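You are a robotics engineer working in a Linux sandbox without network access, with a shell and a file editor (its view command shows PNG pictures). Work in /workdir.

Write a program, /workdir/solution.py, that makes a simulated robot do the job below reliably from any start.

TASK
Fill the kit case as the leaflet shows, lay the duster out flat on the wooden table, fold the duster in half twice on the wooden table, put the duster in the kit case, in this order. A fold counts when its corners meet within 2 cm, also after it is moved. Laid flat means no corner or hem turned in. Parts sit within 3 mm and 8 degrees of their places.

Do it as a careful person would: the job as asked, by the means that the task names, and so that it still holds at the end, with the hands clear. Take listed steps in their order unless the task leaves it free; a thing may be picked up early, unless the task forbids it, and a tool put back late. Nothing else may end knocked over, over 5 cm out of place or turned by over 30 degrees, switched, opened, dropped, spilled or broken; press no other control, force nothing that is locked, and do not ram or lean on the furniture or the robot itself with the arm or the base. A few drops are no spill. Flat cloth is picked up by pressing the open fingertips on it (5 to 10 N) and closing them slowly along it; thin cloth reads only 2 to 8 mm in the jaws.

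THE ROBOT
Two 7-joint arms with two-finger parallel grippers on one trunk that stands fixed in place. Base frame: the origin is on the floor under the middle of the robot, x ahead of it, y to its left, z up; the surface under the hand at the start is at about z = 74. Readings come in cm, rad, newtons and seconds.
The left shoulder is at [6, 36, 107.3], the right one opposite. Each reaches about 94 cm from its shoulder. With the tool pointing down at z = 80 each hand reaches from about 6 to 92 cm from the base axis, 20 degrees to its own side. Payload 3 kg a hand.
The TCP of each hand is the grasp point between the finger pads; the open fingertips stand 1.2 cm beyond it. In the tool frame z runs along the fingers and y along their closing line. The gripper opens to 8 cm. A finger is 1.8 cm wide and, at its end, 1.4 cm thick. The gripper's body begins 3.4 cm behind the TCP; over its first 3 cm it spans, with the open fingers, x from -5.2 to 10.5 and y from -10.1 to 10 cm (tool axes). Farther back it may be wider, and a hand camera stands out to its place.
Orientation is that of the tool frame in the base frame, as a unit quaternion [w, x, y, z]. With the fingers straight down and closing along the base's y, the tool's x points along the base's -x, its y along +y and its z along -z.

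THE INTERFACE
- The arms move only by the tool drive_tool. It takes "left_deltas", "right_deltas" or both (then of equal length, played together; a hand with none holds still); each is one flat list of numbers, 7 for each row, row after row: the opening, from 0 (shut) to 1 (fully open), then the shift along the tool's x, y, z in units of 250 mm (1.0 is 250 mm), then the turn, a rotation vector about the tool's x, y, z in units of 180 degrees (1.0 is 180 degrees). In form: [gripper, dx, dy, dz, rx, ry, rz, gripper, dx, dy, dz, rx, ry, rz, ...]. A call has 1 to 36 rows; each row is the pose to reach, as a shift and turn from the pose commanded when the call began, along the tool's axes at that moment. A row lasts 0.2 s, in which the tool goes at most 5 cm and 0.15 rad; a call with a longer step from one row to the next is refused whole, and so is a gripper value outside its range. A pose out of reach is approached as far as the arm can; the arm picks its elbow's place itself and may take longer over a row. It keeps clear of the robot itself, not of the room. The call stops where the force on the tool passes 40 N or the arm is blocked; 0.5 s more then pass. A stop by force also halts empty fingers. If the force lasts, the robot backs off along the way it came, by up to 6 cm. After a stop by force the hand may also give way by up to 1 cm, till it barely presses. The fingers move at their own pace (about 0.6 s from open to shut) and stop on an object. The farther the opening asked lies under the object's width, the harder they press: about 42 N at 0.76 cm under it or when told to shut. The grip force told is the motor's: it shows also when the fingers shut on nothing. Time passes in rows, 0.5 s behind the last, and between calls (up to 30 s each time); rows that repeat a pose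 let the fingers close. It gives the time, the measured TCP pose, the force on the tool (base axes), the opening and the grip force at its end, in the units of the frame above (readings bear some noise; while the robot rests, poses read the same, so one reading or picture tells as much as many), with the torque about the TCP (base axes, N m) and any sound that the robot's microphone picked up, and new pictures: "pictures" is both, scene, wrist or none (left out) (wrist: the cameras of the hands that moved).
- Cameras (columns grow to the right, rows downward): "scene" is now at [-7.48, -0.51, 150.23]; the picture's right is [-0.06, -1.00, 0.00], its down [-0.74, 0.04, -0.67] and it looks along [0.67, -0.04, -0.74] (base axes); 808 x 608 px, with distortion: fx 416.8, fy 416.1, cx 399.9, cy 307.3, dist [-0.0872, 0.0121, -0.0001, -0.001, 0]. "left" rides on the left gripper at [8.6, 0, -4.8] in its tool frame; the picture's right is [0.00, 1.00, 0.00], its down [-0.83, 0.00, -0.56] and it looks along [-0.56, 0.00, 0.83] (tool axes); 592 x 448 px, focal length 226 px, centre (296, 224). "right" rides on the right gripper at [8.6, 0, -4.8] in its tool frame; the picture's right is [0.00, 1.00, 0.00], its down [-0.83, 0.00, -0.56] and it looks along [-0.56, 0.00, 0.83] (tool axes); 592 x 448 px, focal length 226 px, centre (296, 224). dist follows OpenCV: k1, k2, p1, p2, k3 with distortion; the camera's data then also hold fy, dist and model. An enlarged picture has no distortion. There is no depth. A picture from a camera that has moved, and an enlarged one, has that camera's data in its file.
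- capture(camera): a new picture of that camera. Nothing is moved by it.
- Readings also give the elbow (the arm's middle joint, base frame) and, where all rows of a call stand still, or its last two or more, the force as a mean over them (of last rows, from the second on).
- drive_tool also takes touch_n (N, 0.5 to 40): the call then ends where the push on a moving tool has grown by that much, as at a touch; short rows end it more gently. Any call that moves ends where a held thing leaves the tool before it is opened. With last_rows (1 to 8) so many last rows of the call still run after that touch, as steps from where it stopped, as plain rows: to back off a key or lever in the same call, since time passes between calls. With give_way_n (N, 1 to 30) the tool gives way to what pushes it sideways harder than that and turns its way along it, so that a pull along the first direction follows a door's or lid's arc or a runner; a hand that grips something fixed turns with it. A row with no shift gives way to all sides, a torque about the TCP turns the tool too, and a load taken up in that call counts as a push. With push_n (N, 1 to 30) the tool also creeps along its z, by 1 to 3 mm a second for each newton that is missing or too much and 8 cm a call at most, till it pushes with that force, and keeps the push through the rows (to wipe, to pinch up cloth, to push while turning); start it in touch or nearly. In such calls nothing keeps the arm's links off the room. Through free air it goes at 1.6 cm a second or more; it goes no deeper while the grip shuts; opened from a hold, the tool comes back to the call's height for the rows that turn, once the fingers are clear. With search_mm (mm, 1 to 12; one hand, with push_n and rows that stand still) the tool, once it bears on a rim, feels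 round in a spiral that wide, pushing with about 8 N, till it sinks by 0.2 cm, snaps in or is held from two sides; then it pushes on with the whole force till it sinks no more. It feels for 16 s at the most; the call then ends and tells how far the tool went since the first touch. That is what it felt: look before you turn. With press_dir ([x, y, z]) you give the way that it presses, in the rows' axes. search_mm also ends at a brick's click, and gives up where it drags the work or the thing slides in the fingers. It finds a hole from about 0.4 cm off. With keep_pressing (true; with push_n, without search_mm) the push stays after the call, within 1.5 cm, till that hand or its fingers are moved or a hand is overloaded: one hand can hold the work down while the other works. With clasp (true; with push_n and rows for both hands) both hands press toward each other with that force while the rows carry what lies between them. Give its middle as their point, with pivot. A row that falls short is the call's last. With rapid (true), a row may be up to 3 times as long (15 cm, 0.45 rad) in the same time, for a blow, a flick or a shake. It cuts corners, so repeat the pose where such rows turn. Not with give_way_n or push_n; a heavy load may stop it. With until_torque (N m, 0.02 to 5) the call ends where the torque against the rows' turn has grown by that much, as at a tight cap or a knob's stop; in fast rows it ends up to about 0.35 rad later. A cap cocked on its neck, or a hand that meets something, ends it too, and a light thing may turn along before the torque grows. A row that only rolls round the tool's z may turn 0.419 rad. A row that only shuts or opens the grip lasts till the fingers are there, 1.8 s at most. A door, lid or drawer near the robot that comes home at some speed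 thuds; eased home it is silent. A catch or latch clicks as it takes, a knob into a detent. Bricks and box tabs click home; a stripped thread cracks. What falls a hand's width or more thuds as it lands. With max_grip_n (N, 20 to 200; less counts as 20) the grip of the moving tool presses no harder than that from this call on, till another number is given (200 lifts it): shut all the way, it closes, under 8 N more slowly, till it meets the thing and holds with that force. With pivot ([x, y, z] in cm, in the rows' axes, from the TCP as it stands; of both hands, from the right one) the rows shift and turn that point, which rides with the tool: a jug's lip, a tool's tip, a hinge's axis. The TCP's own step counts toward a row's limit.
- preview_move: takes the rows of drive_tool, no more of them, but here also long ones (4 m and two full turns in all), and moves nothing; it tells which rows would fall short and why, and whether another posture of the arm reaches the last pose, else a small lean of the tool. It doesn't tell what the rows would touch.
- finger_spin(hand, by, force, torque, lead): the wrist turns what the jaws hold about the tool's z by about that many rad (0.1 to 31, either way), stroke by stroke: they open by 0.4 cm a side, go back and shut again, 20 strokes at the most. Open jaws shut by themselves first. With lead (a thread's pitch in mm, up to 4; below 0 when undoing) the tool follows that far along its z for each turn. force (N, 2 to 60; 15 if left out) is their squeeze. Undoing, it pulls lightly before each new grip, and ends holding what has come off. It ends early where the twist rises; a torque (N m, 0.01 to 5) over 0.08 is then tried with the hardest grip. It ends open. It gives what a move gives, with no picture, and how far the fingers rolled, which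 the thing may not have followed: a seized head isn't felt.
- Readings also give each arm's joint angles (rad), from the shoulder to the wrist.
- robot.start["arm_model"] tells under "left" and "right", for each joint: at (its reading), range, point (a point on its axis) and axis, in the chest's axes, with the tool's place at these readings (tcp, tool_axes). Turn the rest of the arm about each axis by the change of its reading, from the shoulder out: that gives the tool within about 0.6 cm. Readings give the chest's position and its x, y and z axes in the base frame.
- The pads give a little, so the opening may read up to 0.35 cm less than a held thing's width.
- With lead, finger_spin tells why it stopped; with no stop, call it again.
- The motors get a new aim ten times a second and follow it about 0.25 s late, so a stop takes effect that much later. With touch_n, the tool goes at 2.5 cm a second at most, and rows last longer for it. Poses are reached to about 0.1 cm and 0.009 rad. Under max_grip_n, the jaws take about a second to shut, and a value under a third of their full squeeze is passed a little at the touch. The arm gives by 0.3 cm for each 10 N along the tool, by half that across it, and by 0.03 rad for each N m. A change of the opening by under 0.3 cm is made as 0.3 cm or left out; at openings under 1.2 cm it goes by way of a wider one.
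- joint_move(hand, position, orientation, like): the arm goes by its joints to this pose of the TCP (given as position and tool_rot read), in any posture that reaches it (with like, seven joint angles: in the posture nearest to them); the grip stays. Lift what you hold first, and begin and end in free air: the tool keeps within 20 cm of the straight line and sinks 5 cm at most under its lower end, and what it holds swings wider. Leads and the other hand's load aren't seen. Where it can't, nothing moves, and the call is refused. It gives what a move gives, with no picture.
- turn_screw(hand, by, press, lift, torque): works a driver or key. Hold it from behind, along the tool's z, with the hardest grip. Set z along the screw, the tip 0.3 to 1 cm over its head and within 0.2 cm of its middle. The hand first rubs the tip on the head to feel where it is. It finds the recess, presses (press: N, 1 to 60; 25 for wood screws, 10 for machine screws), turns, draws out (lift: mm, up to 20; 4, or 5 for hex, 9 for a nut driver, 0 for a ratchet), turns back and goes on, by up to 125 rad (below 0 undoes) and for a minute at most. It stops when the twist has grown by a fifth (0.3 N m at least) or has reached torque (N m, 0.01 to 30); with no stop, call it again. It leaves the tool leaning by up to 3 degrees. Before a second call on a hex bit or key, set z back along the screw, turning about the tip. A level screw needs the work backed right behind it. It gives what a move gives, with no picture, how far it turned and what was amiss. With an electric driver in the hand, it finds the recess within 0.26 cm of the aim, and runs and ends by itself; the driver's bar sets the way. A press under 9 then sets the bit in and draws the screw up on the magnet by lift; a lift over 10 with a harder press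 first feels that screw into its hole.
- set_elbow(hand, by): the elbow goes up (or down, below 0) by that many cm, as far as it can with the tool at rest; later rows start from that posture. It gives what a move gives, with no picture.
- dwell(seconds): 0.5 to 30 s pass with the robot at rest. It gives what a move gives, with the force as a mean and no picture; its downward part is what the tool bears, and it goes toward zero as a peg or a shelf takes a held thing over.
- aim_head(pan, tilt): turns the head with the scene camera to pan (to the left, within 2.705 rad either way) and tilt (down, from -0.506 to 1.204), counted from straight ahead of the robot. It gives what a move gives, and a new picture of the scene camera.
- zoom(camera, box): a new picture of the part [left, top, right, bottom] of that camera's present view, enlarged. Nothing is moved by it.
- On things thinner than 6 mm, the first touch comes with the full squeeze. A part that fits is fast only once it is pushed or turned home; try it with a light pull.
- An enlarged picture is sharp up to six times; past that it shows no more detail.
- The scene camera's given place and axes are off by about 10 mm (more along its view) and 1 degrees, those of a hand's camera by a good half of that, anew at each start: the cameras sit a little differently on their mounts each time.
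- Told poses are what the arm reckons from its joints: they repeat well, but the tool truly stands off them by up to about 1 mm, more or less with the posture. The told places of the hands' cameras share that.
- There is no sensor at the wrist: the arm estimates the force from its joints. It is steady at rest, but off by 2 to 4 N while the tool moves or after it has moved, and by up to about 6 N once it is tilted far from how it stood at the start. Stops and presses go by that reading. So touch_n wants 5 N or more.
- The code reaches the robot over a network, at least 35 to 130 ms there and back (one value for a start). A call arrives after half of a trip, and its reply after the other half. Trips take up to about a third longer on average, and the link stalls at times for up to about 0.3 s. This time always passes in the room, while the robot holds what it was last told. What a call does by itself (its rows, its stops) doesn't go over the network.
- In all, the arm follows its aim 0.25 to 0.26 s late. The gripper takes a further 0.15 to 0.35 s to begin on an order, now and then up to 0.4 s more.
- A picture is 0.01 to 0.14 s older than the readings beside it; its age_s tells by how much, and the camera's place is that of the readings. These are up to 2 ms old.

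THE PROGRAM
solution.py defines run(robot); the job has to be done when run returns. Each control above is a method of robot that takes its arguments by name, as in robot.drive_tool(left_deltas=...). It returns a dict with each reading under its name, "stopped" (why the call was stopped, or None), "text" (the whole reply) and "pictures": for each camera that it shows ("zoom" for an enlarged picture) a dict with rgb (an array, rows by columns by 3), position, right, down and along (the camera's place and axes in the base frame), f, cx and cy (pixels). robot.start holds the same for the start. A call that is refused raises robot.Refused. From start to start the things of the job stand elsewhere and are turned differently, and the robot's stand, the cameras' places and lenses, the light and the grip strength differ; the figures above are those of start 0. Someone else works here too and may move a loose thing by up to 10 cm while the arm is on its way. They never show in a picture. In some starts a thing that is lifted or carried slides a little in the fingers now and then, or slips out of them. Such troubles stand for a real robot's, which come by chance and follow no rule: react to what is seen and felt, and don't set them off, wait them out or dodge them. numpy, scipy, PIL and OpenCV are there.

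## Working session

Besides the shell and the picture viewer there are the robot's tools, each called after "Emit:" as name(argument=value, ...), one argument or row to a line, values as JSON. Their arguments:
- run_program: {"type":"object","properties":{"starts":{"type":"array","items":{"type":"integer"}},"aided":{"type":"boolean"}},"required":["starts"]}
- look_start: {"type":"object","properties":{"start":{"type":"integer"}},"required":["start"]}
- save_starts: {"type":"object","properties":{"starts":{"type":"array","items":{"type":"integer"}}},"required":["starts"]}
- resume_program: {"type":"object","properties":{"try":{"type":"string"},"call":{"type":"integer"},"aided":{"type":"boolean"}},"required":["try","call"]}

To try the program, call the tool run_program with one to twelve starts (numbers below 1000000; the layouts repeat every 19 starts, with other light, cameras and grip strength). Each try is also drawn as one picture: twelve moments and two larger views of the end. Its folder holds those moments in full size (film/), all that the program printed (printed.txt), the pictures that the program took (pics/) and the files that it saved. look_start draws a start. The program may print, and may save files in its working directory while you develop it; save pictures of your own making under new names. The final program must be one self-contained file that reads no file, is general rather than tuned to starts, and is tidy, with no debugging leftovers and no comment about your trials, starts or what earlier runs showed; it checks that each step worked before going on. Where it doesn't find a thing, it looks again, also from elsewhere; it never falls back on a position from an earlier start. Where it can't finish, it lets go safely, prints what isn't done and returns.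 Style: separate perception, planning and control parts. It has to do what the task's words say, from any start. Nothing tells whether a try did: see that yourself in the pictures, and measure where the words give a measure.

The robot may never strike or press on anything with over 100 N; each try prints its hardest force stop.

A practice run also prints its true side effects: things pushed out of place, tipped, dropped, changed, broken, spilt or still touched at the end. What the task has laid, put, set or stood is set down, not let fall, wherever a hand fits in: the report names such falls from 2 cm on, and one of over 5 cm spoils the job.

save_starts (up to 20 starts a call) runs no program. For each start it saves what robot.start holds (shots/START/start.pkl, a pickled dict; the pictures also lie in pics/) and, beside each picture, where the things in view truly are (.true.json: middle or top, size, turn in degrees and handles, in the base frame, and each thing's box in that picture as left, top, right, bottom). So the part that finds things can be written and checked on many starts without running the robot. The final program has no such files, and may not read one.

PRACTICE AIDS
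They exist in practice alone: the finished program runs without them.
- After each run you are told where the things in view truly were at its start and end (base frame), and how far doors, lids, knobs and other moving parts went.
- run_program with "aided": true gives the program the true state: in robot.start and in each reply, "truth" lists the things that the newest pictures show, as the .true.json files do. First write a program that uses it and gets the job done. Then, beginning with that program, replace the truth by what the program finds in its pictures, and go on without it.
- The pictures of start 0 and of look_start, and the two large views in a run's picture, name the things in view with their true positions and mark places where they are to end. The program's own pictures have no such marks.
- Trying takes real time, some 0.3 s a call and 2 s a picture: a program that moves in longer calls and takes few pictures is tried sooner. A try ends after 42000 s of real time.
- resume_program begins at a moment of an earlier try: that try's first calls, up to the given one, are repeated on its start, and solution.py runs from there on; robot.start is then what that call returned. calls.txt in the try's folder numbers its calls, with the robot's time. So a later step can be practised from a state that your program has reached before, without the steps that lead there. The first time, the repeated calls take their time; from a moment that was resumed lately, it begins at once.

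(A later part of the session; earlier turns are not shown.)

```bash
cd /workdir && wc -l src/*.py dev/*.py && cat src/a_geometry.py src/b_pictures.py
```

```text
  103 src/a_geometry.py
  109 src/b_pictures.py
  132 src/c_case.py
   69 src/d_table.py
   97 src/e_sheet.py
  119 src/g_room.py
  142 src/h_plan_duster.py
  104 src/k_arms.py
   72 src/m_place.py
  206 src/p_duster.py
   60 dev/base.py
   24 dev/cam.py
    9 dev/crop.py
   17 dev/e1.py
   25 dev/e2.py
   19 dev/e3.py
   26 dev/e4.py
   19 dev/e5.py
   33 dev/e6.py
   75 dev/f1.py
   54 dev/f2.py
   22 dev/g1.py
   15 dev/mont.py
    5 dev/resume.py
   48 dev/spy.py
   30 dev/t_cal.py
   59 dev/t_layout.py
   16 dev/t_replay.py
   14 dev/t_sheet.py
   15 dev/t_table.py
    9 dev/t_table0.py
   18 dev/tops.py
   22 dev/work.py
  158 dev/x_cloth.py
 1945 total
"""Fill the cleaning kit, lay the duster flat, fold it twice and put it in the case.

Lengths are in cm, angles in degrees, and places in the robot's base frame.
The file has four parts: geometry, perception, planning and control.
"""
import itertools

import cv2
import numpy as np
from scipy import ndimage, optimize, spatial
from scipy.spatial.transform import Rotation

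# =====================================================================================
# Geometry
# =====================================================================================

TABLE_Z = 74.0
FINGERTIP = 1.2                      # the fingertips' reach beyond the TCP
HANDS = ("left", "right")
SIDE = {"left": 1.0, "right": -1.0}
UP = np.array([0.0, 0.0, 1.0])


def unit(v):
    v = np.asarray(v, float)
    return v / max(np.linalg.norm(v), 1e-9)


def dist(a, b):
    return float(np.linalg.norm(np.asarray(a, float) - np.asarray(b, float)))


def at(point, z):
    """The point with the same x and y at height z."""
    return np.array([point[0], point[1], z], float)


def bearing(v):
    return float(np.degrees(np.arctan2(v[1], v[0])))


def heading(angle):
    return np.array([np.cos(np.radians(angle)), np.sin(np.radians(angle))])


def perp(v):
    return np.array([-v[1], v[0]], float)


def wrap(angle, period=360.0):
    return (angle + period / 2) % period - period / 2


def about(axis, angle):
    return Rotation.from_rotvec(unit(axis) * np.radians(angle)).as_matrix()


def turn_between(a, b):
    return Rotation.from_matrix(a.T @ b).as_rotvec()


class Pose:
    """The place and attitude of a tool.

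    With no pitch and roll the fingers point down and the hand's camera looks toward the
    bearing `yaw`; the fingers close across that bearing. A positive pitch leans the hand
    away from its camera's side, and roll leans it along its closing line.
    """
    DOWN = np.diag([-1.0, 1.0, -1.0])

    def __init__(self, position, yaw=0.0, pitch=0.0, roll=0.0):
        self.position = np.array(position, float)
        self.angles = np.array([yaw, pitch, roll], float)
        self.yaw = float(yaw)
        self.axes = Rotation.from_euler("ZYX", self.angles, degrees=True).as_matrix() @ self.DOWN

    @staticmethod
    def from_axes(position, axes):
        return Pose(position, *Rotation.from_matrix(axes @ Pose.DOWN).as_euler("ZYX", degrees=True))

    @staticmethod
    def read(reply, hand):
        w, x, y, z = reply[hand + "_tool_rot"]
        return Pose.from_axes(reply[hand + "_position"], Rotation.from_quat([x, y, z, w]).as_matrix())

    def moved_to(self, position):
        return Pose(position, *self.angles)

    def shifted(self, shift):
        return self.moved_to(self.position + shift)

    def raised_to(self, z):
        return self.moved_to(at(self.position, z))

    def turned(self, axis, angle):
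        return Pose.from_axes(self.position, about(axis, angle) @ self.axes)

    def toward(self, other, share):
        return Pose(self.position + (other.position - self.position) * share,
                    *(self.angles + (other.angles - self.angles) * share))

    def place(self, local):
        return self.position + np.asarray(local, float) @ self.axes.T


# =====================================================================================
# Perception
# =====================================================================================

class Picture:
    """A picture free of distortion, with the place and axes of its camera."""

    def __init__(self, rgb, position, axes, f, centre):
        self.rgb, self.position, self.axes, self.f, self.centre = rgb, position, axes, f, centre

    @staticmethod
    def read(data):
        axes = Rotation.from_matrix([data["right"], data["down"], data["along"]]).as_matrix()
        return Picture(np.ascontiguousarray(data["rgb"], np.float32),
                       np.array(data["position"], float), axes, data["f"],
                       np.array([data["cx"], data["cy"]]))

    def remounted(self, mount):
        """The same picture from a camera shifted (cm) and turned (rad) along its own axes."""
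        return Picture(self.rgb, self.position + mount[:3] @ self.axes,
                       Rotation.from_rotvec(mount[3:6]).as_matrix() @ self.axes,
                       self.f, self.centre)

    def tinted(self, gains):
        return Picture(self.rgb * np.float32(gains), self.position, self.axes, self.f, self.centre)

    @property
    def size(self):
        return np.array(self.rgb.shape[1::-1])

    def project(self, points):
        seen = (np.asarray(points, float) - self.position) @ self.axes.T
        return self.f * seen[..., :2] / np.maximum(seen[..., 2:], 1e-2) + self.centre

    def rays(self, pixels):
        flat = (np.asarray(pixels, float) - self.centre) / self.f
        return np.concatenate([flat, np.ones_like(flat[..., :1])], -1) @ self.axes

    def on_level(self, pixels, z):
        rays = self.rays(pixels)
        return self.position + rays * (z - self.position[2]) / np.minimum(rays[..., 2:], -1e-6)

    def shows(self, pixels, margin=1.0):
        return np.all((pixels > margin) & (pixels < self.size - margin), axis=-1)

    def sample(self, pixels, image=None):
        where = np.float32(pixels - 0.5)
        return cv2.remap(self.rgb if image is None else image, where[..., 0], where[..., 1],
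                         cv2.INTER_LINEAR)

    def box_round(self, points, margin=6):
        pixels = self.project(points)
        low = np.clip(pixels.min(0) - margin, 0, self.size - 16)
        high = np.clip(pixels.max(0) + margin, low + 16, self.size)
        return [int(v) for v in (*low, *high)]


class Plan:
    """A level plane as seen from straight above: rows run along x, columns along y."""

    def __init__(self, picture, low, high, z, cell):
        self.low, self.cell = np.array(low, float), cell
        x, y = np.meshgrid(np.arange(low[0], high[0], cell), np.arange(low[1], high[1], cell),
                           indexing="ij")
        self.places = np.stack([x, y], -1)
        pixels = picture.project(np.stack([x, y, np.full_like(x, z)], -1))
        self.seen = picture.shows(pixels)
        self.rgb = picture.sample(pixels)


def trace_edges(picture, image, points, normals, reach, signed=True):
    """Finds a model's edges in `image`, within `reach` cm along their normals.

    With `signed`, only steps that rise along the normal count. Returns for each point the
    pixel of the edge, the direction across it, the pixels per cm and the step's strength.
    """
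    start = picture.project(points)
    along = (picture.project(points + normals * 0.01) - start) / 0.01
    scale = np.linalg.norm(along, axis=1)
    offsets = np.linspace(-reach, reach, 41)
    pixels = start[:, None] + along[:, None] * offsets[None, :, None]
    profile = picture.sample(pixels, image).reshape(len(points), len(offsets), -1)
    blur = np.clip(0.7 / (np.median(scale) * (offsets[1] - offsets[0])), 0.7, 6)
    slope = ndimage.gaussian_filter1d(profile, blur, axis=1, order=1, mode="nearest") * blur
    slope = np.maximum(slope[..., 0], 0) if signed else np.linalg.norm(slope, axis=2)
    best = np.argmax(slope * (1 - 0.4 * (offsets / reach) ** 2), axis=1).clip(1, len(offsets) - 2)
    before, peak, after = (slope[np.arange(len(points)), best + k] for k in (-1, 0, 1))
    between = np.clip(0.5 * (after - before) / np.maximum(2 * peak - before - after, 1e-6), -1, 1)
    found = offsets[best] + between * (offsets[1] - offsets[0])
    strength = peak * picture.shows(pixels).all(1) * (np.abs(found) < 0.9 * reach)
    return start + along * found[:, None], along / scale[:, None], scale, strength


def brightness(rgb):
    return rgb.mean(-1)


def blueness(rgb):
    return (rgb[..., 2] - rgb[..., 0]) / (rgb[..., 2] + rgb[..., 0] + 20)


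def largest_patch(mask, weight=None):
    labels, count = ndimage.label(mask)
    if count == 0:
        return mask
    sizes = ndimage.sum(mask if weight is None else weight, labels, np.arange(1, count + 1))
    return labels == 1 + np.argmax(sizes)
```

```bash
cd /workdir && cat src/e_sheet.py src/g_room.py src/h_plan_duster.py
```

```text
DUSTER_SIDE = 33.3
OUTLINE_STEP = 0.25


class Tip:
    """A convex corner of the duster's outline."""

    def __init__(self, index, place, angle, inward, runs):
        self.index, self.place, self.angle, self.inward, self.runs = index, place, angle, inward, runs


class Sheet:
    """The duster's outline as it is seen from above."""

    def __init__(self, plan, threshold=0.2):
        self.low, self.cell = plan.low, plan.cell
        blue = cv2.GaussianBlur(blueness(plan.rgb), (0, 0), 1) * plan.seen
        mask = ndimage.binary_opening(blue > threshold, iterations=2)
        mask = ndimage.binary_fill_holes(largest_patch(mask, blue > 0.33))
        self.area = mask.sum() * self.cell ** 2
        self.found = self.area > 60
        if not self.found:
            return
        self.cut = not ndimage.binary_erosion(plan.seen, iterations=3)[mask].all()
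        self.middle = plan.places[mask].mean(0)
        self.inside = self.cell * np.where(mask, ndimage.distance_transform_edt(mask) - 0.5,
                                           0.5 - ndimage.distance_transform_edt(~mask))
        self.outline = self.trace(mask)
        self.tips = self.find_tips()

    def trace(self, mask):
        """Evenly spaced points round the mask, counter-clockwise."""
        contours = cv2.findContours(np.uint8(mask), cv2.RETR_EXTERNAL, cv2.CHAIN_APPROX_NONE)[0]
        ring = self.low + self.cell * max(contours, key=len)[:, 0, ::-1]
        if cv2.contourArea(np.float32(ring), True) < 0:
            ring = ring[::-1]
        ring = ndimage.uniform_filter1d(ring, 3, axis=0, mode="wrap")
        way = np.r_[0, np.cumsum(np.linalg.norm(np.diff(ring, axis=0), axis=1))]
        steps = np.arange(0, way[-1], OUTLINE_STEP)
        return np.stack([np.interp(steps, way, ring[:, k]) for k in (0, 1)], 1)

    def depth(self, points):
        """How far points lie inside the outline."""
        cells = (np.asarray(points, float)[..., :2] - self.low) / self.cell
        return ndimage.map_coordinates(self.inside, np.moveaxis(np.atleast_2d(cells), -1, 0),
                                       order=1, cval=-9.0)

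    def stretch(self, first, count):
        return self.outline[(first + np.sign(count) * np.arange(abs(count) + 1)) % len(self.outline)]

    @staticmethod
    def bulge(line):
        """How far a stretch of the outline strays from its chord."""
        return float(np.abs((line - line[0]) @ perp(unit(line[-1] - line[0]))).max())

    def straight_run(self, index, way):
        count = 8
        while count < 150 and self.bulge(self.stretch(index, way * (count + 4))) < 0.8:
            count += 4
        return count * OUTLINE_STEP

    def find_tips(self, span=12):
        ahead, behind = (np.roll(self.outline, k, 0) - self.outline for k in (-span, span))
        angles = np.degrees(np.arctan2(behind[:, 1], behind[:, 0])
                            - np.arctan2(ahead[:, 1], ahead[:, 0])) % 360
        sharpest = ndimage.minimum_filter1d(angles, 2 * span + 1, mode="wrap")
        return [Tip(i, self.outline[i], angles[i], heading(bearing(ahead[i]) + angles[i] / 2),
                    (self.straight_run(i, -1), self.straight_run(i, 1)))
                for i in np.flatnonzero((angles == sharpest) & (angles < 140))]

    def tip_near(self, point):
        return min(self.tips, key=lambda tip: dist(tip.place, point[:2]))

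    def tip_at(self, index):
        """Any point of the outline, treated as a tip."""
        along = unit(self.stretch(index, 8)[-1] - self.stretch(index, -8)[-1])
        return Tip(index, self.outline[index], 180.0, perp(along), (0.0, 0.0))

    def quadrilateral(self):
        """The corners of the four straight lines that most of the outline follows.

        They run counter-clockwise from the far right one.
        """
        box = cv2.boxPoints(cv2.minAreaRect(np.float32(self.outline)))
        angles = wrap(bearing(box[1] - box[0]), 90) + np.array([0.0, 90, 180, 270])
        offsets = (self.outline @ heading(angles)).max(0)
        for _ in range(3):
            side = (self.outline @ heading(angles) - offsets).argmax(1)
            fit = optimize.least_squares(
                lambda q: np.r_[(self.outline * heading(q[4:][side]).T).sum(1) - q[side],
                                (q[4:] - angles) / 20],
                [*offsets, *angles], loss="soft_l1", f_scale=0.2).x
            offsets, angles = fit[:4], fit[4:]
        return np.array([np.linalg.solve(heading(angles[[k - 1, k]]).T, offsets[[k - 1, k]])
                         for k in range(4)])


# =====================================================================================
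# Planning
# =====================================================================================

SHOULDER = {hand: np.array([6.0, 36.0 * SIDE[hand], 107.3]) for hand in HANDS}
WRIST_MIDDLE = {"left": -50.0, "right": 45.0}    # the middle of each wrist's range of yaw


def box_points(low, high, spacing=1.2):
    """Points all over the faces of a box."""
    ticks = [np.linspace(a, b, int(np.ceil((b - a) / spacing)) + 1) for a, b in zip(low, high)]
    points = np.stack(np.meshgrid(*ticks), -1).reshape(-1, 3)
    return points[np.any((points == low) | (points == high), axis=1)]


HAND_BODY = np.vstack([
    box_points((-2.3, -10.2, -5.0), (2.3, 10.2, -3.4)),
    box_points((-3.2, -10.2, -10.2), (3.2, 10.2, -5.0)),
    box_points((-5.2, -2.0, -8.6), (-2.0, 2.0, -4.4)),
    box_points((3.0, -1.7, -7.6), (11.0, 1.7, -3.4)),
    [[5 * np.cos(a), 5 * np.sin(a), z] for a in np.arange(0, 6.2, 0.4) for z in range(-26, -10, 3)]])


def finger_points(opening):
    finger = np.vstack([box_points((-0.95, 0.0, -1.0), (0.95, 1.4, FINGERTIP), 0.5),
                        box_points((-1.05, 0.6, -3.4), (1.05, 2.5, -1.0), 0.6)]) + [0, opening / 2, 0]
    return np.vstack([finger, finger * [1, -1, 1]])


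def wrist_turn(hand, pose):
    """The pose's yaw, counted from the middle of the wrist's range."""
    return wrap(pose.yaw - bearing(pose.position - SHOULDER[hand]) - WRIST_MIDDLE[hand])


def unwound(hand, pose):
    """The same pose, its yaw told as the wrist reaches it."""
    middle = bearing(pose.position - SHOULDER[hand]) + WRIST_MIDDLE[hand]
    return Pose(pose.position, middle + wrist_turn(hand, pose), *pose.angles[1:])


def arm_stretch(hand, pose):
    """The distance from the shoulder to the wrist; the arm is straight at 72."""
    x, y, z = (pose.place([0, 0, -20.7]) - SHOULDER[hand]) @ pose.axes
    return float(np.hypot(np.hypot(x, y) - 8.8, z))


def reaches(hand, pose):
    return 22 < arm_stretch(hand, pose) < 70.5 and abs(wrist_turn(hand, pose)) < 152


class Solid:
    """A convex obstacle, given by points on its faces and their outward normals."""

    def __init__(self, faces):
        self.normals = np.array([unit(normal) for _, normal in faces])
        self.offsets = np.array([point @ unit(normal) for point, normal in faces])

    @staticmethod
    def box(middle, half, yaw=0.0):
        axes = about(UP, yaw).T
        return Solid([(middle + sign * axes[k] * half[k], sign * axes[k])
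                      for k in range(3) for sign in (-1, 1)])

    def distance(self, points):
        return float((points @ self.normals.T - self.offsets).max(1).min())


class Post:
    """An upright cylinder as an obstacle."""

    def __init__(self, place, radius, top):
        self.place, self.radius, self.top = np.array(place[:2], float), radius, top

    def distance(self, points):
        out = np.linalg.norm(points[:, :2] - self.place, axis=1) - self.radius
        return float(np.maximum(out, points[:, 2] - self.top).min())


def fixtures(table):
    """The leaflet, and the wall that runs along the table's right edge."""
    right, left = (at(end, TABLE_Z) for end in table.leaflet)
    along = unit(left - right)
    back = np.cross(along, UP)
    face = -back * np.cos(np.radians(LEAFLET_LEAN)) + UP * np.sin(np.radians(LEAFLET_LEAN))
    leaflet = Solid([(right, face), (right, -along), (left, along),
                     (right + back * LEAFLET_DEPTH, back), (right + UP * LEAFLET_HEIGHT, UP)])
    return [leaflet, Solid([(np.array([0, table.right, 0]), [0, 1, 0])])]


def case_solids(case):
    rack = case.place((RACK_LOW + RACK_HIGH) / 2, TABLE_Z)
    return [Solid.box(case.place([0, 0], TABLE_Z), [*CASE_HALF, RIM_Z - TABLE_Z], case.yaw),
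            Solid.box(rack, [*(RACK_HIGH - RACK_LOW) / 2 + 0.4, RACK_Z - TABLE_Z], case.yaw)]


def clearance(obstacles, pose, opening):
    points = pose.place(np.vstack([HAND_BODY, finger_points(opening)]))
    return min(obstacle.distance(points) for obstacle in obstacles)


def arm_line(hand, pose):
    """Points along the forearm and the wrist, with the elbow up."""
    shoulder, top = SHOULDER[hand], pose.place([0, 0, -20.7])
    inward = (shoulder - top) @ pose.axes
    wrist = top + pose.axes[:, :2] @ unit(inward[:2]) * 8.8
    way, length = unit(wrist - shoulder), min(dist(wrist, shoulder), 71.9)
    along = (32.7 ** 2 - 39.3 ** 2 + length ** 2) / (2 * length)
    elbow = shoulder + way * along + unit(UP - way * way[2]) * np.sqrt(max(32.7 ** 2 - along ** 2, 0))
    return np.vstack([np.linspace(elbow, wrist, 12), np.linspace(wrist, top, 3),
                      pose.place([[0, 0, z] for z in (-25, -15)])])


def arms_gap(left, right):
    """The room left between the two arms, with their tools at these poses."""
    lines = arm_line("left", left), arm_line("right", right)
    hands = spatial.cKDTree(left.place(HAND_BODY)).query(right.place(HAND_BODY[::3]))[0].min()
    return float(min(hands, spatial.distance.cdist(*lines).min() - 12))


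PINCH_Z = TABLE_Z + FINGERTIP + 0.2
PINCH_OPENING = 4.3


def pulled_into_reach(hand, pose):
    """The pose, shifted toward the shoulder as far as the arm needs."""
    back = at(unit((SHOULDER[hand] - pose.position)[:2]), 0)
    while arm_stretch(hand, pose) > 69 and dist(pose.position[:2], SHOULDER[hand][:2]) > 40:
        pose = pose.shifted(back)
    return pose


def leaned_into_reach(hand, pose, most=36):
    """The pose, leaning toward the shoulder as far as the arm needs."""
    axis = np.cross(UP, SHOULDER[hand] - pose.position)
    leans = [pose.turned(axis, lean) for lean in range(0, most + 1, 2)]
    return next((lean for lean in leans if arm_stretch(hand, lean) < 69), leans[-1])


def pinch_site(sheet, table, near, closing, opening):
    """The place closest to `near` at which both open fingertips rest on the cloth."""
    ticks = np.arange(-7, 7.1, 0.25)
    sites = near + np.stack(np.meshgrid(ticks, ticks), -1).reshape(-1, 2)
    for side in (-1, 1):
        offset = side * heading(closing) * (opening / 2 + 0.7)
        sites = sites[(sheet.depth(sites + offset) > 0.6) & table.holds(sites + offset, 0.8)]
    return sites[np.linalg.norm(sites - near, axis=1).argmin()] if len(sites) else None


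class Pinch:
    """Where open fingertips press on the cloth, and which of them stays put as they close.

    `still` is 1 or -1 for the finger on that side of the tool's y, and 0 if both move.
    """

    def __init__(self, pose, still=0, opening=PINCH_OPENING):
        self.pose, self.still, self.opening = pose, still, opening
        self.shut = pose.shifted(pose.axes[:, 1] * still * opening / 2)


def pinch_choices(hand, sheet, table, obstacles, tip, wanted, opening=PINCH_OPENING):
    """(cost, pinch) of the ways to pinch up a tip, closing near the bearing `wanted` if possible."""
    choices = []
    for change in range(-75, 91, 15):
        site = pinch_site(sheet, table, tip.place, wanted + change, opening)
        if site is None:
            continue
        for yaw in (wanted + change - 90, wanted + change + 90):
            for pitch in (0, -10, 12):
                pose = Pose(at(site, PINCH_Z), yaw, pitch)
                pinch = Pinch(pose, np.sign(pose.axes[:2, 1] @ tip.inward), opening)
                if reaches(hand, pose) and min(clearance(obstacles, pose, opening),
                                               clearance(obstacles, pinch.shut, 0)) > 0.6:
                    choices.append((dist(site, tip.place) + abs(change) / 15 + abs(pitch) / 12
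                                    + (wrist_turn(hand, pose) / 120) ** 2, pinch))
                    break
    return sorted(choices, key=lambda choice: choice[0])


class Pair:
    """Two hands that hold the duster between them, and move as one."""

    def __init__(self, poses):
        across = (poses["left"].position - poses["right"].position)[:2]
        self.middle = (poses["left"].position + poses["right"].position)[:2] / 2
        self.span = float(np.linalg.norm(across))
        self.turn = wrap(bearing(across) - 90)
        self.angles = {hand: poses[hand].angles - [self.turn, 0, 0] for hand in HANDS}

    def poses(self, middle, z, span=None, turn=0.0):
        half = heading(90 + turn) * (self.span if span is None else span) / 2
        return {hand: leaned_into_reach(hand, Pose(at(middle + SIDE[hand] * half, z),
                                                   *self.angles[hand] + [turn, 0, 0]))
                for hand in HANDS}

    def swing(self, middle, z, span):
        """Steps that lift the duster and turn it square to the robot."""
        return [self.poses(self.middle + (middle - self.middle) * share, 90 + (z - 90) * share ** 0.7,
                           span, self.turn * (1 - share)) for share in np.linspace(0, 1, 6)]


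def as_paths(steps):
    return {hand: [step[hand] for step in steps] for hand in steps[0]}


def pair_pinches(choices, lane):
    """The cheapest two pinches, one for each hand, with which the duster can be spread."""
    best = (np.inf, None)
    for first, second in ((0, 1), (1, 0)):
        for (a, left), (b, right) in itertools.product(choices["left"][first][:8],
                                                       choices["right"][second][:8]):
            poses = {"left": left.shut, "right": right.shut}
            pair = Pair(poses)
            cost = a + b + (pair.turn / 70) ** 2
            if cost >= best[0] or abs(pair.turn) > 115 or min(
                    arms_gap(left.shut.raised_to(z), right.shut.raised_to(z))
                    for z in (PINCH_Z, 95)) < 2.0:
                continue
            end = pair.poses(lane, 100)
            wound = max(abs(wrist_turn(hand, poses[hand]) - pair.turn
                            + bearing(poses[hand].position - SHOULDER[hand])
                            - bearing(end[hand].position - SHOULDER[hand])) for hand in HANDS)
            if wound < 150:
                best = min(best, (cost + (wound / 120) ** 2, {"left": left, "right": right}),
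                           key=lambda item: item[0])
    return best[1]


def hems(sheet):
    """(cost, tip, tip) of the pairs of tips that may be the two ends of a hem, likeliest first."""
    found = []
    for a, b in itertools.permutations(sheet.tips, 2):
        length, count = dist(a.place, b.place), (b.index - a.index) % len(sheet.outline)
        if DUSTER_SIDE - 7 < length < DUSTER_SIDE + 2.5 and count * OUTLINE_STEP < 1.4 * DUSTER_SIDE:
            blunt = sum(max(tip.angle - 95, 0) + max(75 - tip.angle, 0) / 2 for tip in (a, b))
            found.append((abs(length - DUSTER_SIDE) + sheet.bulge(sheet.stretch(a.index, count))
                          + blunt / 12, a, b))
    return sorted(found, key=lambda item: item[0])


def likely_corners(sheet):
    """The tips: first those that stand out like the duster's own corners and lie near the robot."""
    return sorted(sheet.tips, key=lambda tip: max(tip.angle, 90) - 4 * np.clip(min(tip.runs), 10, 20)
                  - 2 * dist(tip.place, sheet.middle) + tip.place[0])


def kite_flank(sheet, head):
    """The point on the side of the trailing end, after the duster was dragged by `head`."""
    spokes = sheet.outline - head.place
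    reach = np.linalg.norm(spokes, axis=1)
    aside = np.abs(spokes @ perp(unit(spokes[reach.argmax()])))
    return sheet.tip_at(int(np.where(reach > min(DUSTER_SIDE, reach.max() - 3), aside, -1).argmax()))


def shortfall(sheet):
    """How far the outline falls short of the duster's full spread, at its worst."""
    corners = sheet.quadrilateral()
    rim = np.linspace(corners, np.roll(corners, 1, 0), 20).reshape(-1, 2)
    sides = np.linalg.norm(corners - np.roll(corners, 1, 0), axis=1)
    return float(max(-sheet.depth(rim).min(), DUSTER_SIDE - sides.min()))
```

```bash
cd /workdir && cat src/k_arms.py src/m_place.py src/p_duster.py
```

```text
# =====================================================================================
# Control
# =====================================================================================

class Unfinished(Exception):
    """A step of the job can't be done."""


class Arms:
    """Moves the hands through poses in the base frame and keeps the latest readings."""
    ROWS, ROW_TURN, FULL_OPENING = 36, 7.2, 8.0

    def __init__(self, robot):
        self.robot = robot
        self.readings = dict(robot.start)
        self.opening = {hand: self.width(hand) for hand in HANDS}
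        self.stopped = None

    def pose(self, hand):
        return unwound(hand, Pose.read(self.readings, hand))

    def width(self, hand):
        return self.readings[hand + "_gripper_width"]

    def force(self, hand):
        return np.array(self.readings[hand + "_ft_force"])

    def send(self, rows, **options):
        """Drives through rows of (pose, opening) for each hand; True unless it is stopped."""
        for hand, steps in rows.items():
            now = self.pose(hand)
            options[hand + "_deltas"] = [
                float(value) for pose, opening in steps
                for value in (np.clip(opening / self.FULL_OPENING, 0, 1),
                              *(pose.position - now.position) @ now.axes / 25,
                              *turn_between(now.axes, pose.axes) / np.pi)]
            self.opening[hand] = steps[-1][1]
        self.readings.update(self.robot.drive_tool(pictures="none", **options))
        self.stopped = self.readings["stopped"]
        return not self.stopped

    def move(self, paths, step=4.5, opening=None, **options):
        """Takes hands through equally many waypoints, `step` cm a row; True if they arrive."""
        paths = {hand: [self.pose(hand)] + [unwound(hand, pose) for pose in np.atleast_1d(path)]
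                 for hand, path in paths.items()}
        rows = {hand: [] for hand in paths}
        for legs in zip(*(zip(path, path[1:]) for path in paths.values())):
            count = int(max(max(dist(a.position, b.position) / step,
                                np.abs(a.angles - b.angles).sum() / self.ROW_TURN * 0.3
                                + dist(a.angles, b.angles) / self.ROW_TURN * 0.7)
                            for a, b in legs)) + 1
            for hand, (a, b) in zip(paths, legs):
                grip = self.opening[hand] if opening is None else opening
                rows[hand] += [(a.toward(b, (k + 1) / count), grip) for k in range(count)]
        for first in range(0, max(map(len, rows.values())), self.ROWS):
            batch = {hand: steps[first:first + self.ROWS] for hand, steps in rows.items()}
            if not (self.send(batch, **options)
                    and all(self.is_at(hand, steps[-1][0]) for hand, steps in batch.items())):
                return False
        return True

    def is_at(self, hand, pose):
        now = self.pose(hand)
        return (dist(now.position, pose.position) < 1.2
                and np.linalg.norm(turn_between(now.axes, pose.axes)) < 0.06)

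    def hold_still(self, hands, rows, **options):
        return self.send({hand: [(self.pose(hand), self.opening[hand])] * rows for hand in hands},
                         **options)

    def jaws(self, hands, opening, rows=1, **options):
        """Opens or shuts the fingers, evenly over so many rows."""
        return self.send({hand: [(self.pose(hand), value) for value in
                                 np.linspace(self.opening[hand], opening, rows + 1)[1:]]
                          for hand in hands}, **options)

    def rise(self, hands, z, **options):
        """Lifts those hands straight up that are lower than z."""
        low = {hand: self.pose(hand).raised_to(z) for hand in hands
               if self.pose(hand).position[2] < z - 0.5}
        return self.move(low, **options) if low else True


class Eyes:
    """Takes pictures with the hands' cameras, corrected for their mounts and colour casts."""

    def __init__(self, robot):
        self.robot = robot
        self.mount = {hand: np.zeros(6) for hand in HANDS}
        self.gains = {}

    def corrected(self, hand, data):
        picture = Picture.read(data).remounted(self.mount[hand])
        return picture.tinted(self.gains.setdefault(hand, wood_gains(picture)))

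    def look(self, hand):
        return self.corrected(hand, self.robot.capture(camera=hand)["pictures"][hand])

    def enlarge(self, hand, picture, points):
        """An enlarged picture of the points, which the hand's present `picture` shows."""
        box = picture.box_round(points)
        return self.corrected(hand, self.robot.zoom(camera=hand, box=box)["pictures"]["zoom"])


class Workplace:
    """The robot at its table: surveys it, and knows where the hands may go."""
    LOOKOUTS = ((40, -34), (52, -18), (50, -48))
    RACK_VIEWS = {"right": ((-4, 2, 94, 0, 10), (-6, -2, 100, 70, 10), (-6, 3, 100, -80, 10)),
                  "left": ((-12, 20, 104, -30, 0), (-8, 24, 108, -90, 0), (-6, 24, 104, -140, 0))}

    def __init__(self, robot):
        self.arms, self.eyes = Arms(robot), Eyes(robot)
        self.case = self.table = None

    def park(self, hand):
        """A pose in which a hand is out of the other's way and view."""
        if hand == "left":
            return Pose((34, 42, 112))
        return Pose((28, self.case.middle[1] - 13, 114))

    def find_case(self):
        for x, y in self.LOOKOUTS:
            self.arms.move({"left": self.park("left"), "right": Pose((x, y, 114))})
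            case, match = match_rack(self.eyes.look("right"), (x - 5, y - 41), (x + 60, y + 34),
                                     0.25, range(-30, 31, 5))
            if match > 0.7:
                return case
        raise Unfinished("the kit case can't be found")

    def overview(self):
        """Pictures of the whole table from both hands."""
        x, y = self.case.middle
        self.arms.move({"left": Pose((x - 3, y + 45, 116), 0, 5),
                        "right": pulled_into_reach("right", Pose((x, y + 3, 112), 0, 10))})
        return {hand: self.eyes.look(hand) for hand in HANDS}

    def rack_views(self, hand):
        """Traced pictures of the empty rack from several sides."""
        views, other = [], HANDS[1 - HANDS.index(hand)]
        self.arms.move({other: self.park(other)})
        for x, y, z, yaw, pitch in self.RACK_VIEWS[hand]:
            pose = Pose(self.case.place([ROW_X + x, y], z), yaw, pitch)
            self.arms.move({hand: pulled_into_reach(hand, pose)})
            views.append(self.rack_view(hand, self.eyes.look(hand)))
        return views

    def rack_view(self, hand, picture):
        corners = self.case.rack_corners()
        picture = self.eyes.enlarge(hand, picture, np.vstack([corners + [2, 2, 0], corners - [2, 2, 0]]))
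        return picture, trace_rack(picture, self.case)

    def survey(self):
        """Finds the case and the table, and how the cameras sit on the hands."""
        for _ in range(3):
            self.eyes.mount = {hand: np.zeros(6) for hand in HANDS}
            self.case = self.find_case()
            overview = self.overview()
            views = {"right": [self.rack_view("right", overview["right"])] + self.rack_views("right"),
                     "left": self.rack_views("left")}
            views = {hand: [view for view in views[hand] if view[1]] for hand in HANDS}
            if len(views["right"]) < 3 or len(views["left"]) < 2:
                continue
            right, self.case, misfit = calibrate(views["right"], self.case)
            left, _, other_misfit = calibrate(views["left"], self.case, fixed=True)
            self.eyes.mount = {"left": left, "right": right}
            self.table = Table([overview[hand].remounted(self.eyes.mount[hand]) for hand in HANDS])
            if self.table.found and max(misfit, other_misfit) < 0.04:
                return
        raise Unfinished("the table and the case can't be measured")

    def obstacles(self):
        """What stands on and beside the table once the rack is filled."""
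        return (fixtures(self.table) + case_solids(self.case)
                + [Solid.box(self.case.place([ROW_X, 0], TABLE_Z), [3.0, 10.0, 9.3], self.case.yaw)])


class DusterWork:
    """Lays the duster flat, folds it and puts it in the case."""
    HOLDING = 0.08                   # the least opening that shows cloth between the pads
    PUSH = 7.0

    def __init__(self, place):
        self.place, self.arms, self.eyes, self.table = place, place.arms, place.eyes, place.table
        self.obstacles = place.obstacles()
        self.lane = max(place.case.middle[1] + CASE_HALF[1] + 27, 0.0)
        self.seen_at = (place.case.middle[1] + self.table.left) / 2 + 10

    # ---- looking

    def look(self):
        """The duster's outline, seen by the left hand from right above it."""
        arms, table = self.arms, self.table
        elsewhere = [self.lane - 15, self.lane + 30]
        arms.rise(HANDS, 88)
        for _ in range(5):
            view = pulled_into_reach("left", Pose((table.front + 15, self.seen_at, 116), 0, 20))
            aside = Pose((table.front + 4, min(max(view.position[1] - 42, table.right + 20), -25), 110))
            arms.move({"left": view, "right": aside}, opening=Arms.FULL_OPENING)
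            picture = self.eyes.look("left")
            sheet = Sheet(self.plan(picture))
            if not sheet.found:
                if not elsewhere:
                    break
                self.seen_at = elsewhere.pop()
            elif abs(sheet.middle[1] - self.seen_at) > 12:
                self.seen_at = sheet.middle[1]
            else:
                return sheet
        raise Unfinished("the duster can't be found")

    def plan(self, picture, z=TABLE_Z + 0.2):
        table = self.table
        return Plan(picture, (table.front - 5, table.right), (table.back, table.left), z, 0.125)

    # ---- handling

    def holds(self, hand):
        return self.arms.opening[hand] == 0 and self.arms.width(hand) > self.HOLDING

    def pinch(self, pinches, push=PUSH):
        """Presses the open fingertips on the cloth and closes them; True if all hands hold it."""
        arms, hands = self.arms, list(pinches)
        opening = max(pinch.opening for pinch in pinches.values())
        hover = {hand: [pinch.pose.raised_to(np.clip(arms.pose(hand).position[2], 80, 97)),
                        pinch.pose.raised_to(79)] for hand, pinch in pinches.items()}
        if not (arms.move(hover, opening=opening)
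                and arms.move({hand: pinch.pose.shifted(UP * 0.6) for hand, pinch in pinches.items()},
                              step=1.5)):
            return False
        shares = [0.0] * 3 + list(np.linspace(0, 1, self.ROWS + 1)[1:]) + [1.0]
        if not arms.send({hand: [(pinch.pose.toward(pinch.shut, share).raised_to(arms.pose(hand).position[2])
                                  .shifted(pinch.pose.axes[:, 0] * 0.03 * k), opening * (1 - share))
                                 for k, share in enumerate(shares)]
                          for hand, pinch in pinches.items()}, push_n=push, **self.GRIP):
            arms.jaws(hands, 0.0)
        arms.move({hand: arms.pose(hand).shifted(UP) for hand in hands})
        return all(self.holds(hand) for hand in hands)

    ROWS, GRIP = 5, {}

    def pinch_tips(self, sheet, tips, pinches):
        """Pinches each hand's tip, trying other ways for a hand that comes up empty."""
        arms = self.arms
        if self.pinch(pinches) or any(arms.opening[hand] > 0 for hand in tips):
            return all(self.holds(hand) for hand in tips)
        for change, opening in ((0, 5.5), (50, 5.5)):
            again = {}
            for hand, tip in tips.items():
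                yaw = pinches[hand].pose.yaw
                choices = pinch_choices(hand, sheet, self.table, self.obstacles, tip,
                                        yaw + 90 + change, opening)
                choices = [(cost + abs(wrap(pinch.pose.yaw - yaw)) / 40, pinch) for cost, pinch in choices
                           if self.has_room(hand, pinch.shut)]
                if choices and not self.holds(hand):
                    again[hand] = min(choices, key=lambda choice: choice[0])[1]
            if again:
                arms.rise(again, 81, opening=opening)
                self.pinch(again, 8.0)
                pinches.update(again)
        return all(self.holds(hand) for hand in tips)

    def has_room(self, hand, pose):
        return arms_gap(*(pose if other == hand else self.arms.pose(other) for other in HANDS)) > 2

    def release(self, hands, opening=3.5):
        self.arms.jaws(hands, opening)
        self.arms.rise(hands, 82, step=2.5)

    def smooth_out(self, pinches, shift):
        """Opens the fingers while they press on the cloth, which draws the pinches flat again."""
        arms, rows = self.arms, {}
        for hand, pinch in pinches.items():
            pose = arms.pose(hand)
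            way = shift - pose.axes[:, 1] * pinch.still * (pinch.opening / 2 + self.EXTRA)
            rows[hand] = [(pose.shifted(way * share), (pinch.opening + 0.3) * share)
                          for share in (0, 0, 0.2, 0.4, 0.6, 0.8, 1.0)]
        arms.send(rows, push_n=4.0)
        arms.rise(pinches, 82, step=2.5)

    EXTRA = 1.2

    def wanted_closing(self, a, b):
        return bearing(b.place - a.place)

    # ---- laying flat

    def drag_out(self, sheet):
        """Hangs the duster from one corner and draws it along the table; returns that corner."""
        arms, table = self.arms, self.table
        for hand, tip in itertools.product(HANDS, likely_corners(sheet)[:3]):
            choices = pinch_choices(hand, sheet, table, self.obstacles, tip, bearing(tip.inward))
            if choices:
                break
        else:
            raise Unfinished("the duster lies out of reach")
        if hand == "right":
            arms.move({"left": self.place.park("left")})
        if not self.pinch_tips(sheet, {hand: tip}, {hand: choices[0][1]}):
            return None
        x, yaw = table.front + 16, WRIST_MIDDLE[hand]
        if hand == "right":
            steps = [Pose((x, self.lane - 5, 100), yaw), Pose((x, self.lane + 10, PINCH_Z + 2), yaw)]
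        else:
            y = min(self.lane - 16, table.left - 52)
            steps = [Pose((x, y + dy, z), yaw) for dy, z in ((0, 123), (3, 118), (24, 94), (45, PINCH_Z + 1))]
        steps = [leaned_into_reach(hand, step) for step in steps]
        arms.move({hand: [arms.pose(hand).raised_to(90), steps[0]]}, step=3.5)
        arms.move({hand: steps[1:]}, step=2.5)
        head = arms.pose(hand).position[:2] if hand == "left" and self.holds(hand) else None
        self.release([hand])
        self.seen_at = steps[-1].position[1] - 18
        return head

    def spread(self, sheet, a, b, hem):
        """Holds the duster up taut by two tips and draws it down on the table.

        Returns False if the hands can't take these tips.
        """
        arms, table, tips = self.arms, self.table, (a, b)
        choices = {hand: [pinch_choices(hand, sheet, table, self.obstacles, tip,
                                        self.wanted_closing(tip, other) if hem else bearing(tip.inward))
                          for tip, other in (tips, tips[::-1])] for hand in HANDS}
        pinches = pair_pinches(choices, np.array([table.front + 18, self.lane]))
        if pinches is None:
            return False
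        taken = {hand: min(tips, key=lambda tip: dist(tip.place, pinches[hand].pose.position[:2]))
                 for hand in HANDS}
        if not self.pinch_tips(sheet, taken, pinches):
            self.release(HANDS)
            return True
        pair = Pair({hand: arms.pose(hand) for hand in HANDS})
        away = hem and (sheet.middle - pair.middle) @ heading(pair.turn) < 0
        inset = np.clip(abs((pair.middle - a.place) @ perp(unit(b.place - a.place))), 0.6, 4.0)
        touch_z = PINCH_Z + DUSTER_SIDE - inset
        clear = table.clear_to(self.lane - 19, self.lane + 19)
        if away:
            first, last = table.front - 4, min(table.front + DUSTER_SIDE + 1, clear - 2) - inset
        else:
            first, last = min(clear - 0.5, table.front + 41), table.front + (1.7 if hem else 3) + inset
        hang, way = np.array([table.front + (8 if away else 24), self.lane]), np.sign(last - first)
        arms.move(as_paths(pair.swing(hang, touch_z + 2.5, pair.span)), step=3.5)
        arms.move(pair.poses(hang, touch_z + 2.5, min(pair.span + 12, 44)), step=0.5, touch_n=6)
        span = dist(arms.pose("left").position, arms.pose("right").position) - 0.5
        steps = [pair.poses((x, self.lane), z, span) for x, z in (
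            (first, touch_z + 2.5), (first, touch_z + 2), (first + way * 0.5, touch_z),
            *np.linspace((first + way * 3.5, touch_z - 2), (last, PINCH_Z + 1.2), 4))]
        steps.append(pair.poses((last - way * 0.3, self.lane), PINCH_Z + 0.3, span - 0.8))
        arms.move(as_paths(steps), step=2.0)
        if hem:
            self.smooth_out(pinches, np.array([way * 0.6, 0, 0]))
        else:
            self.release(HANDS)
        self.seen_at, self.trailing = self.lane, -way
        return True

    trailing = 0

    def hem_pairs(self, sheet, most):
        """Tips that may end a hem; those that trailed when the duster was last laid lie best."""
        rated = [(cost - self.trailing * ((a.place + b.place) / 2 - sheet.middle)[0] / 5, a, b)
                 for cost, a, b in hems(sheet) if cost < most]
        return [(a, b, True) for _, a, b in sorted(rated, key=lambda item: item[0])]

    def lay_flat(self):
        head = None
        for _ in range(12):
            sheet = self.look()
            if self.is_flat(sheet):
                return sheet
            pairs = self.hem_pairs(sheet, 10)
            if head is not None and sheet.tips:
                tip = sheet.tip_near(head)
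                pairs = self.hem_pairs(sheet, 3) + [(tip, kite_flank(sheet, tip), False)]
            head = None
            if not any(self.spread(sheet, *pair) for pair in pairs):
                head, self.trailing = self.drag_out(sheet), 0
        raise Unfinished("the duster won't lie flat")

    def is_flat(self, sheet):
        return shortfall(sheet) < 2.0
```

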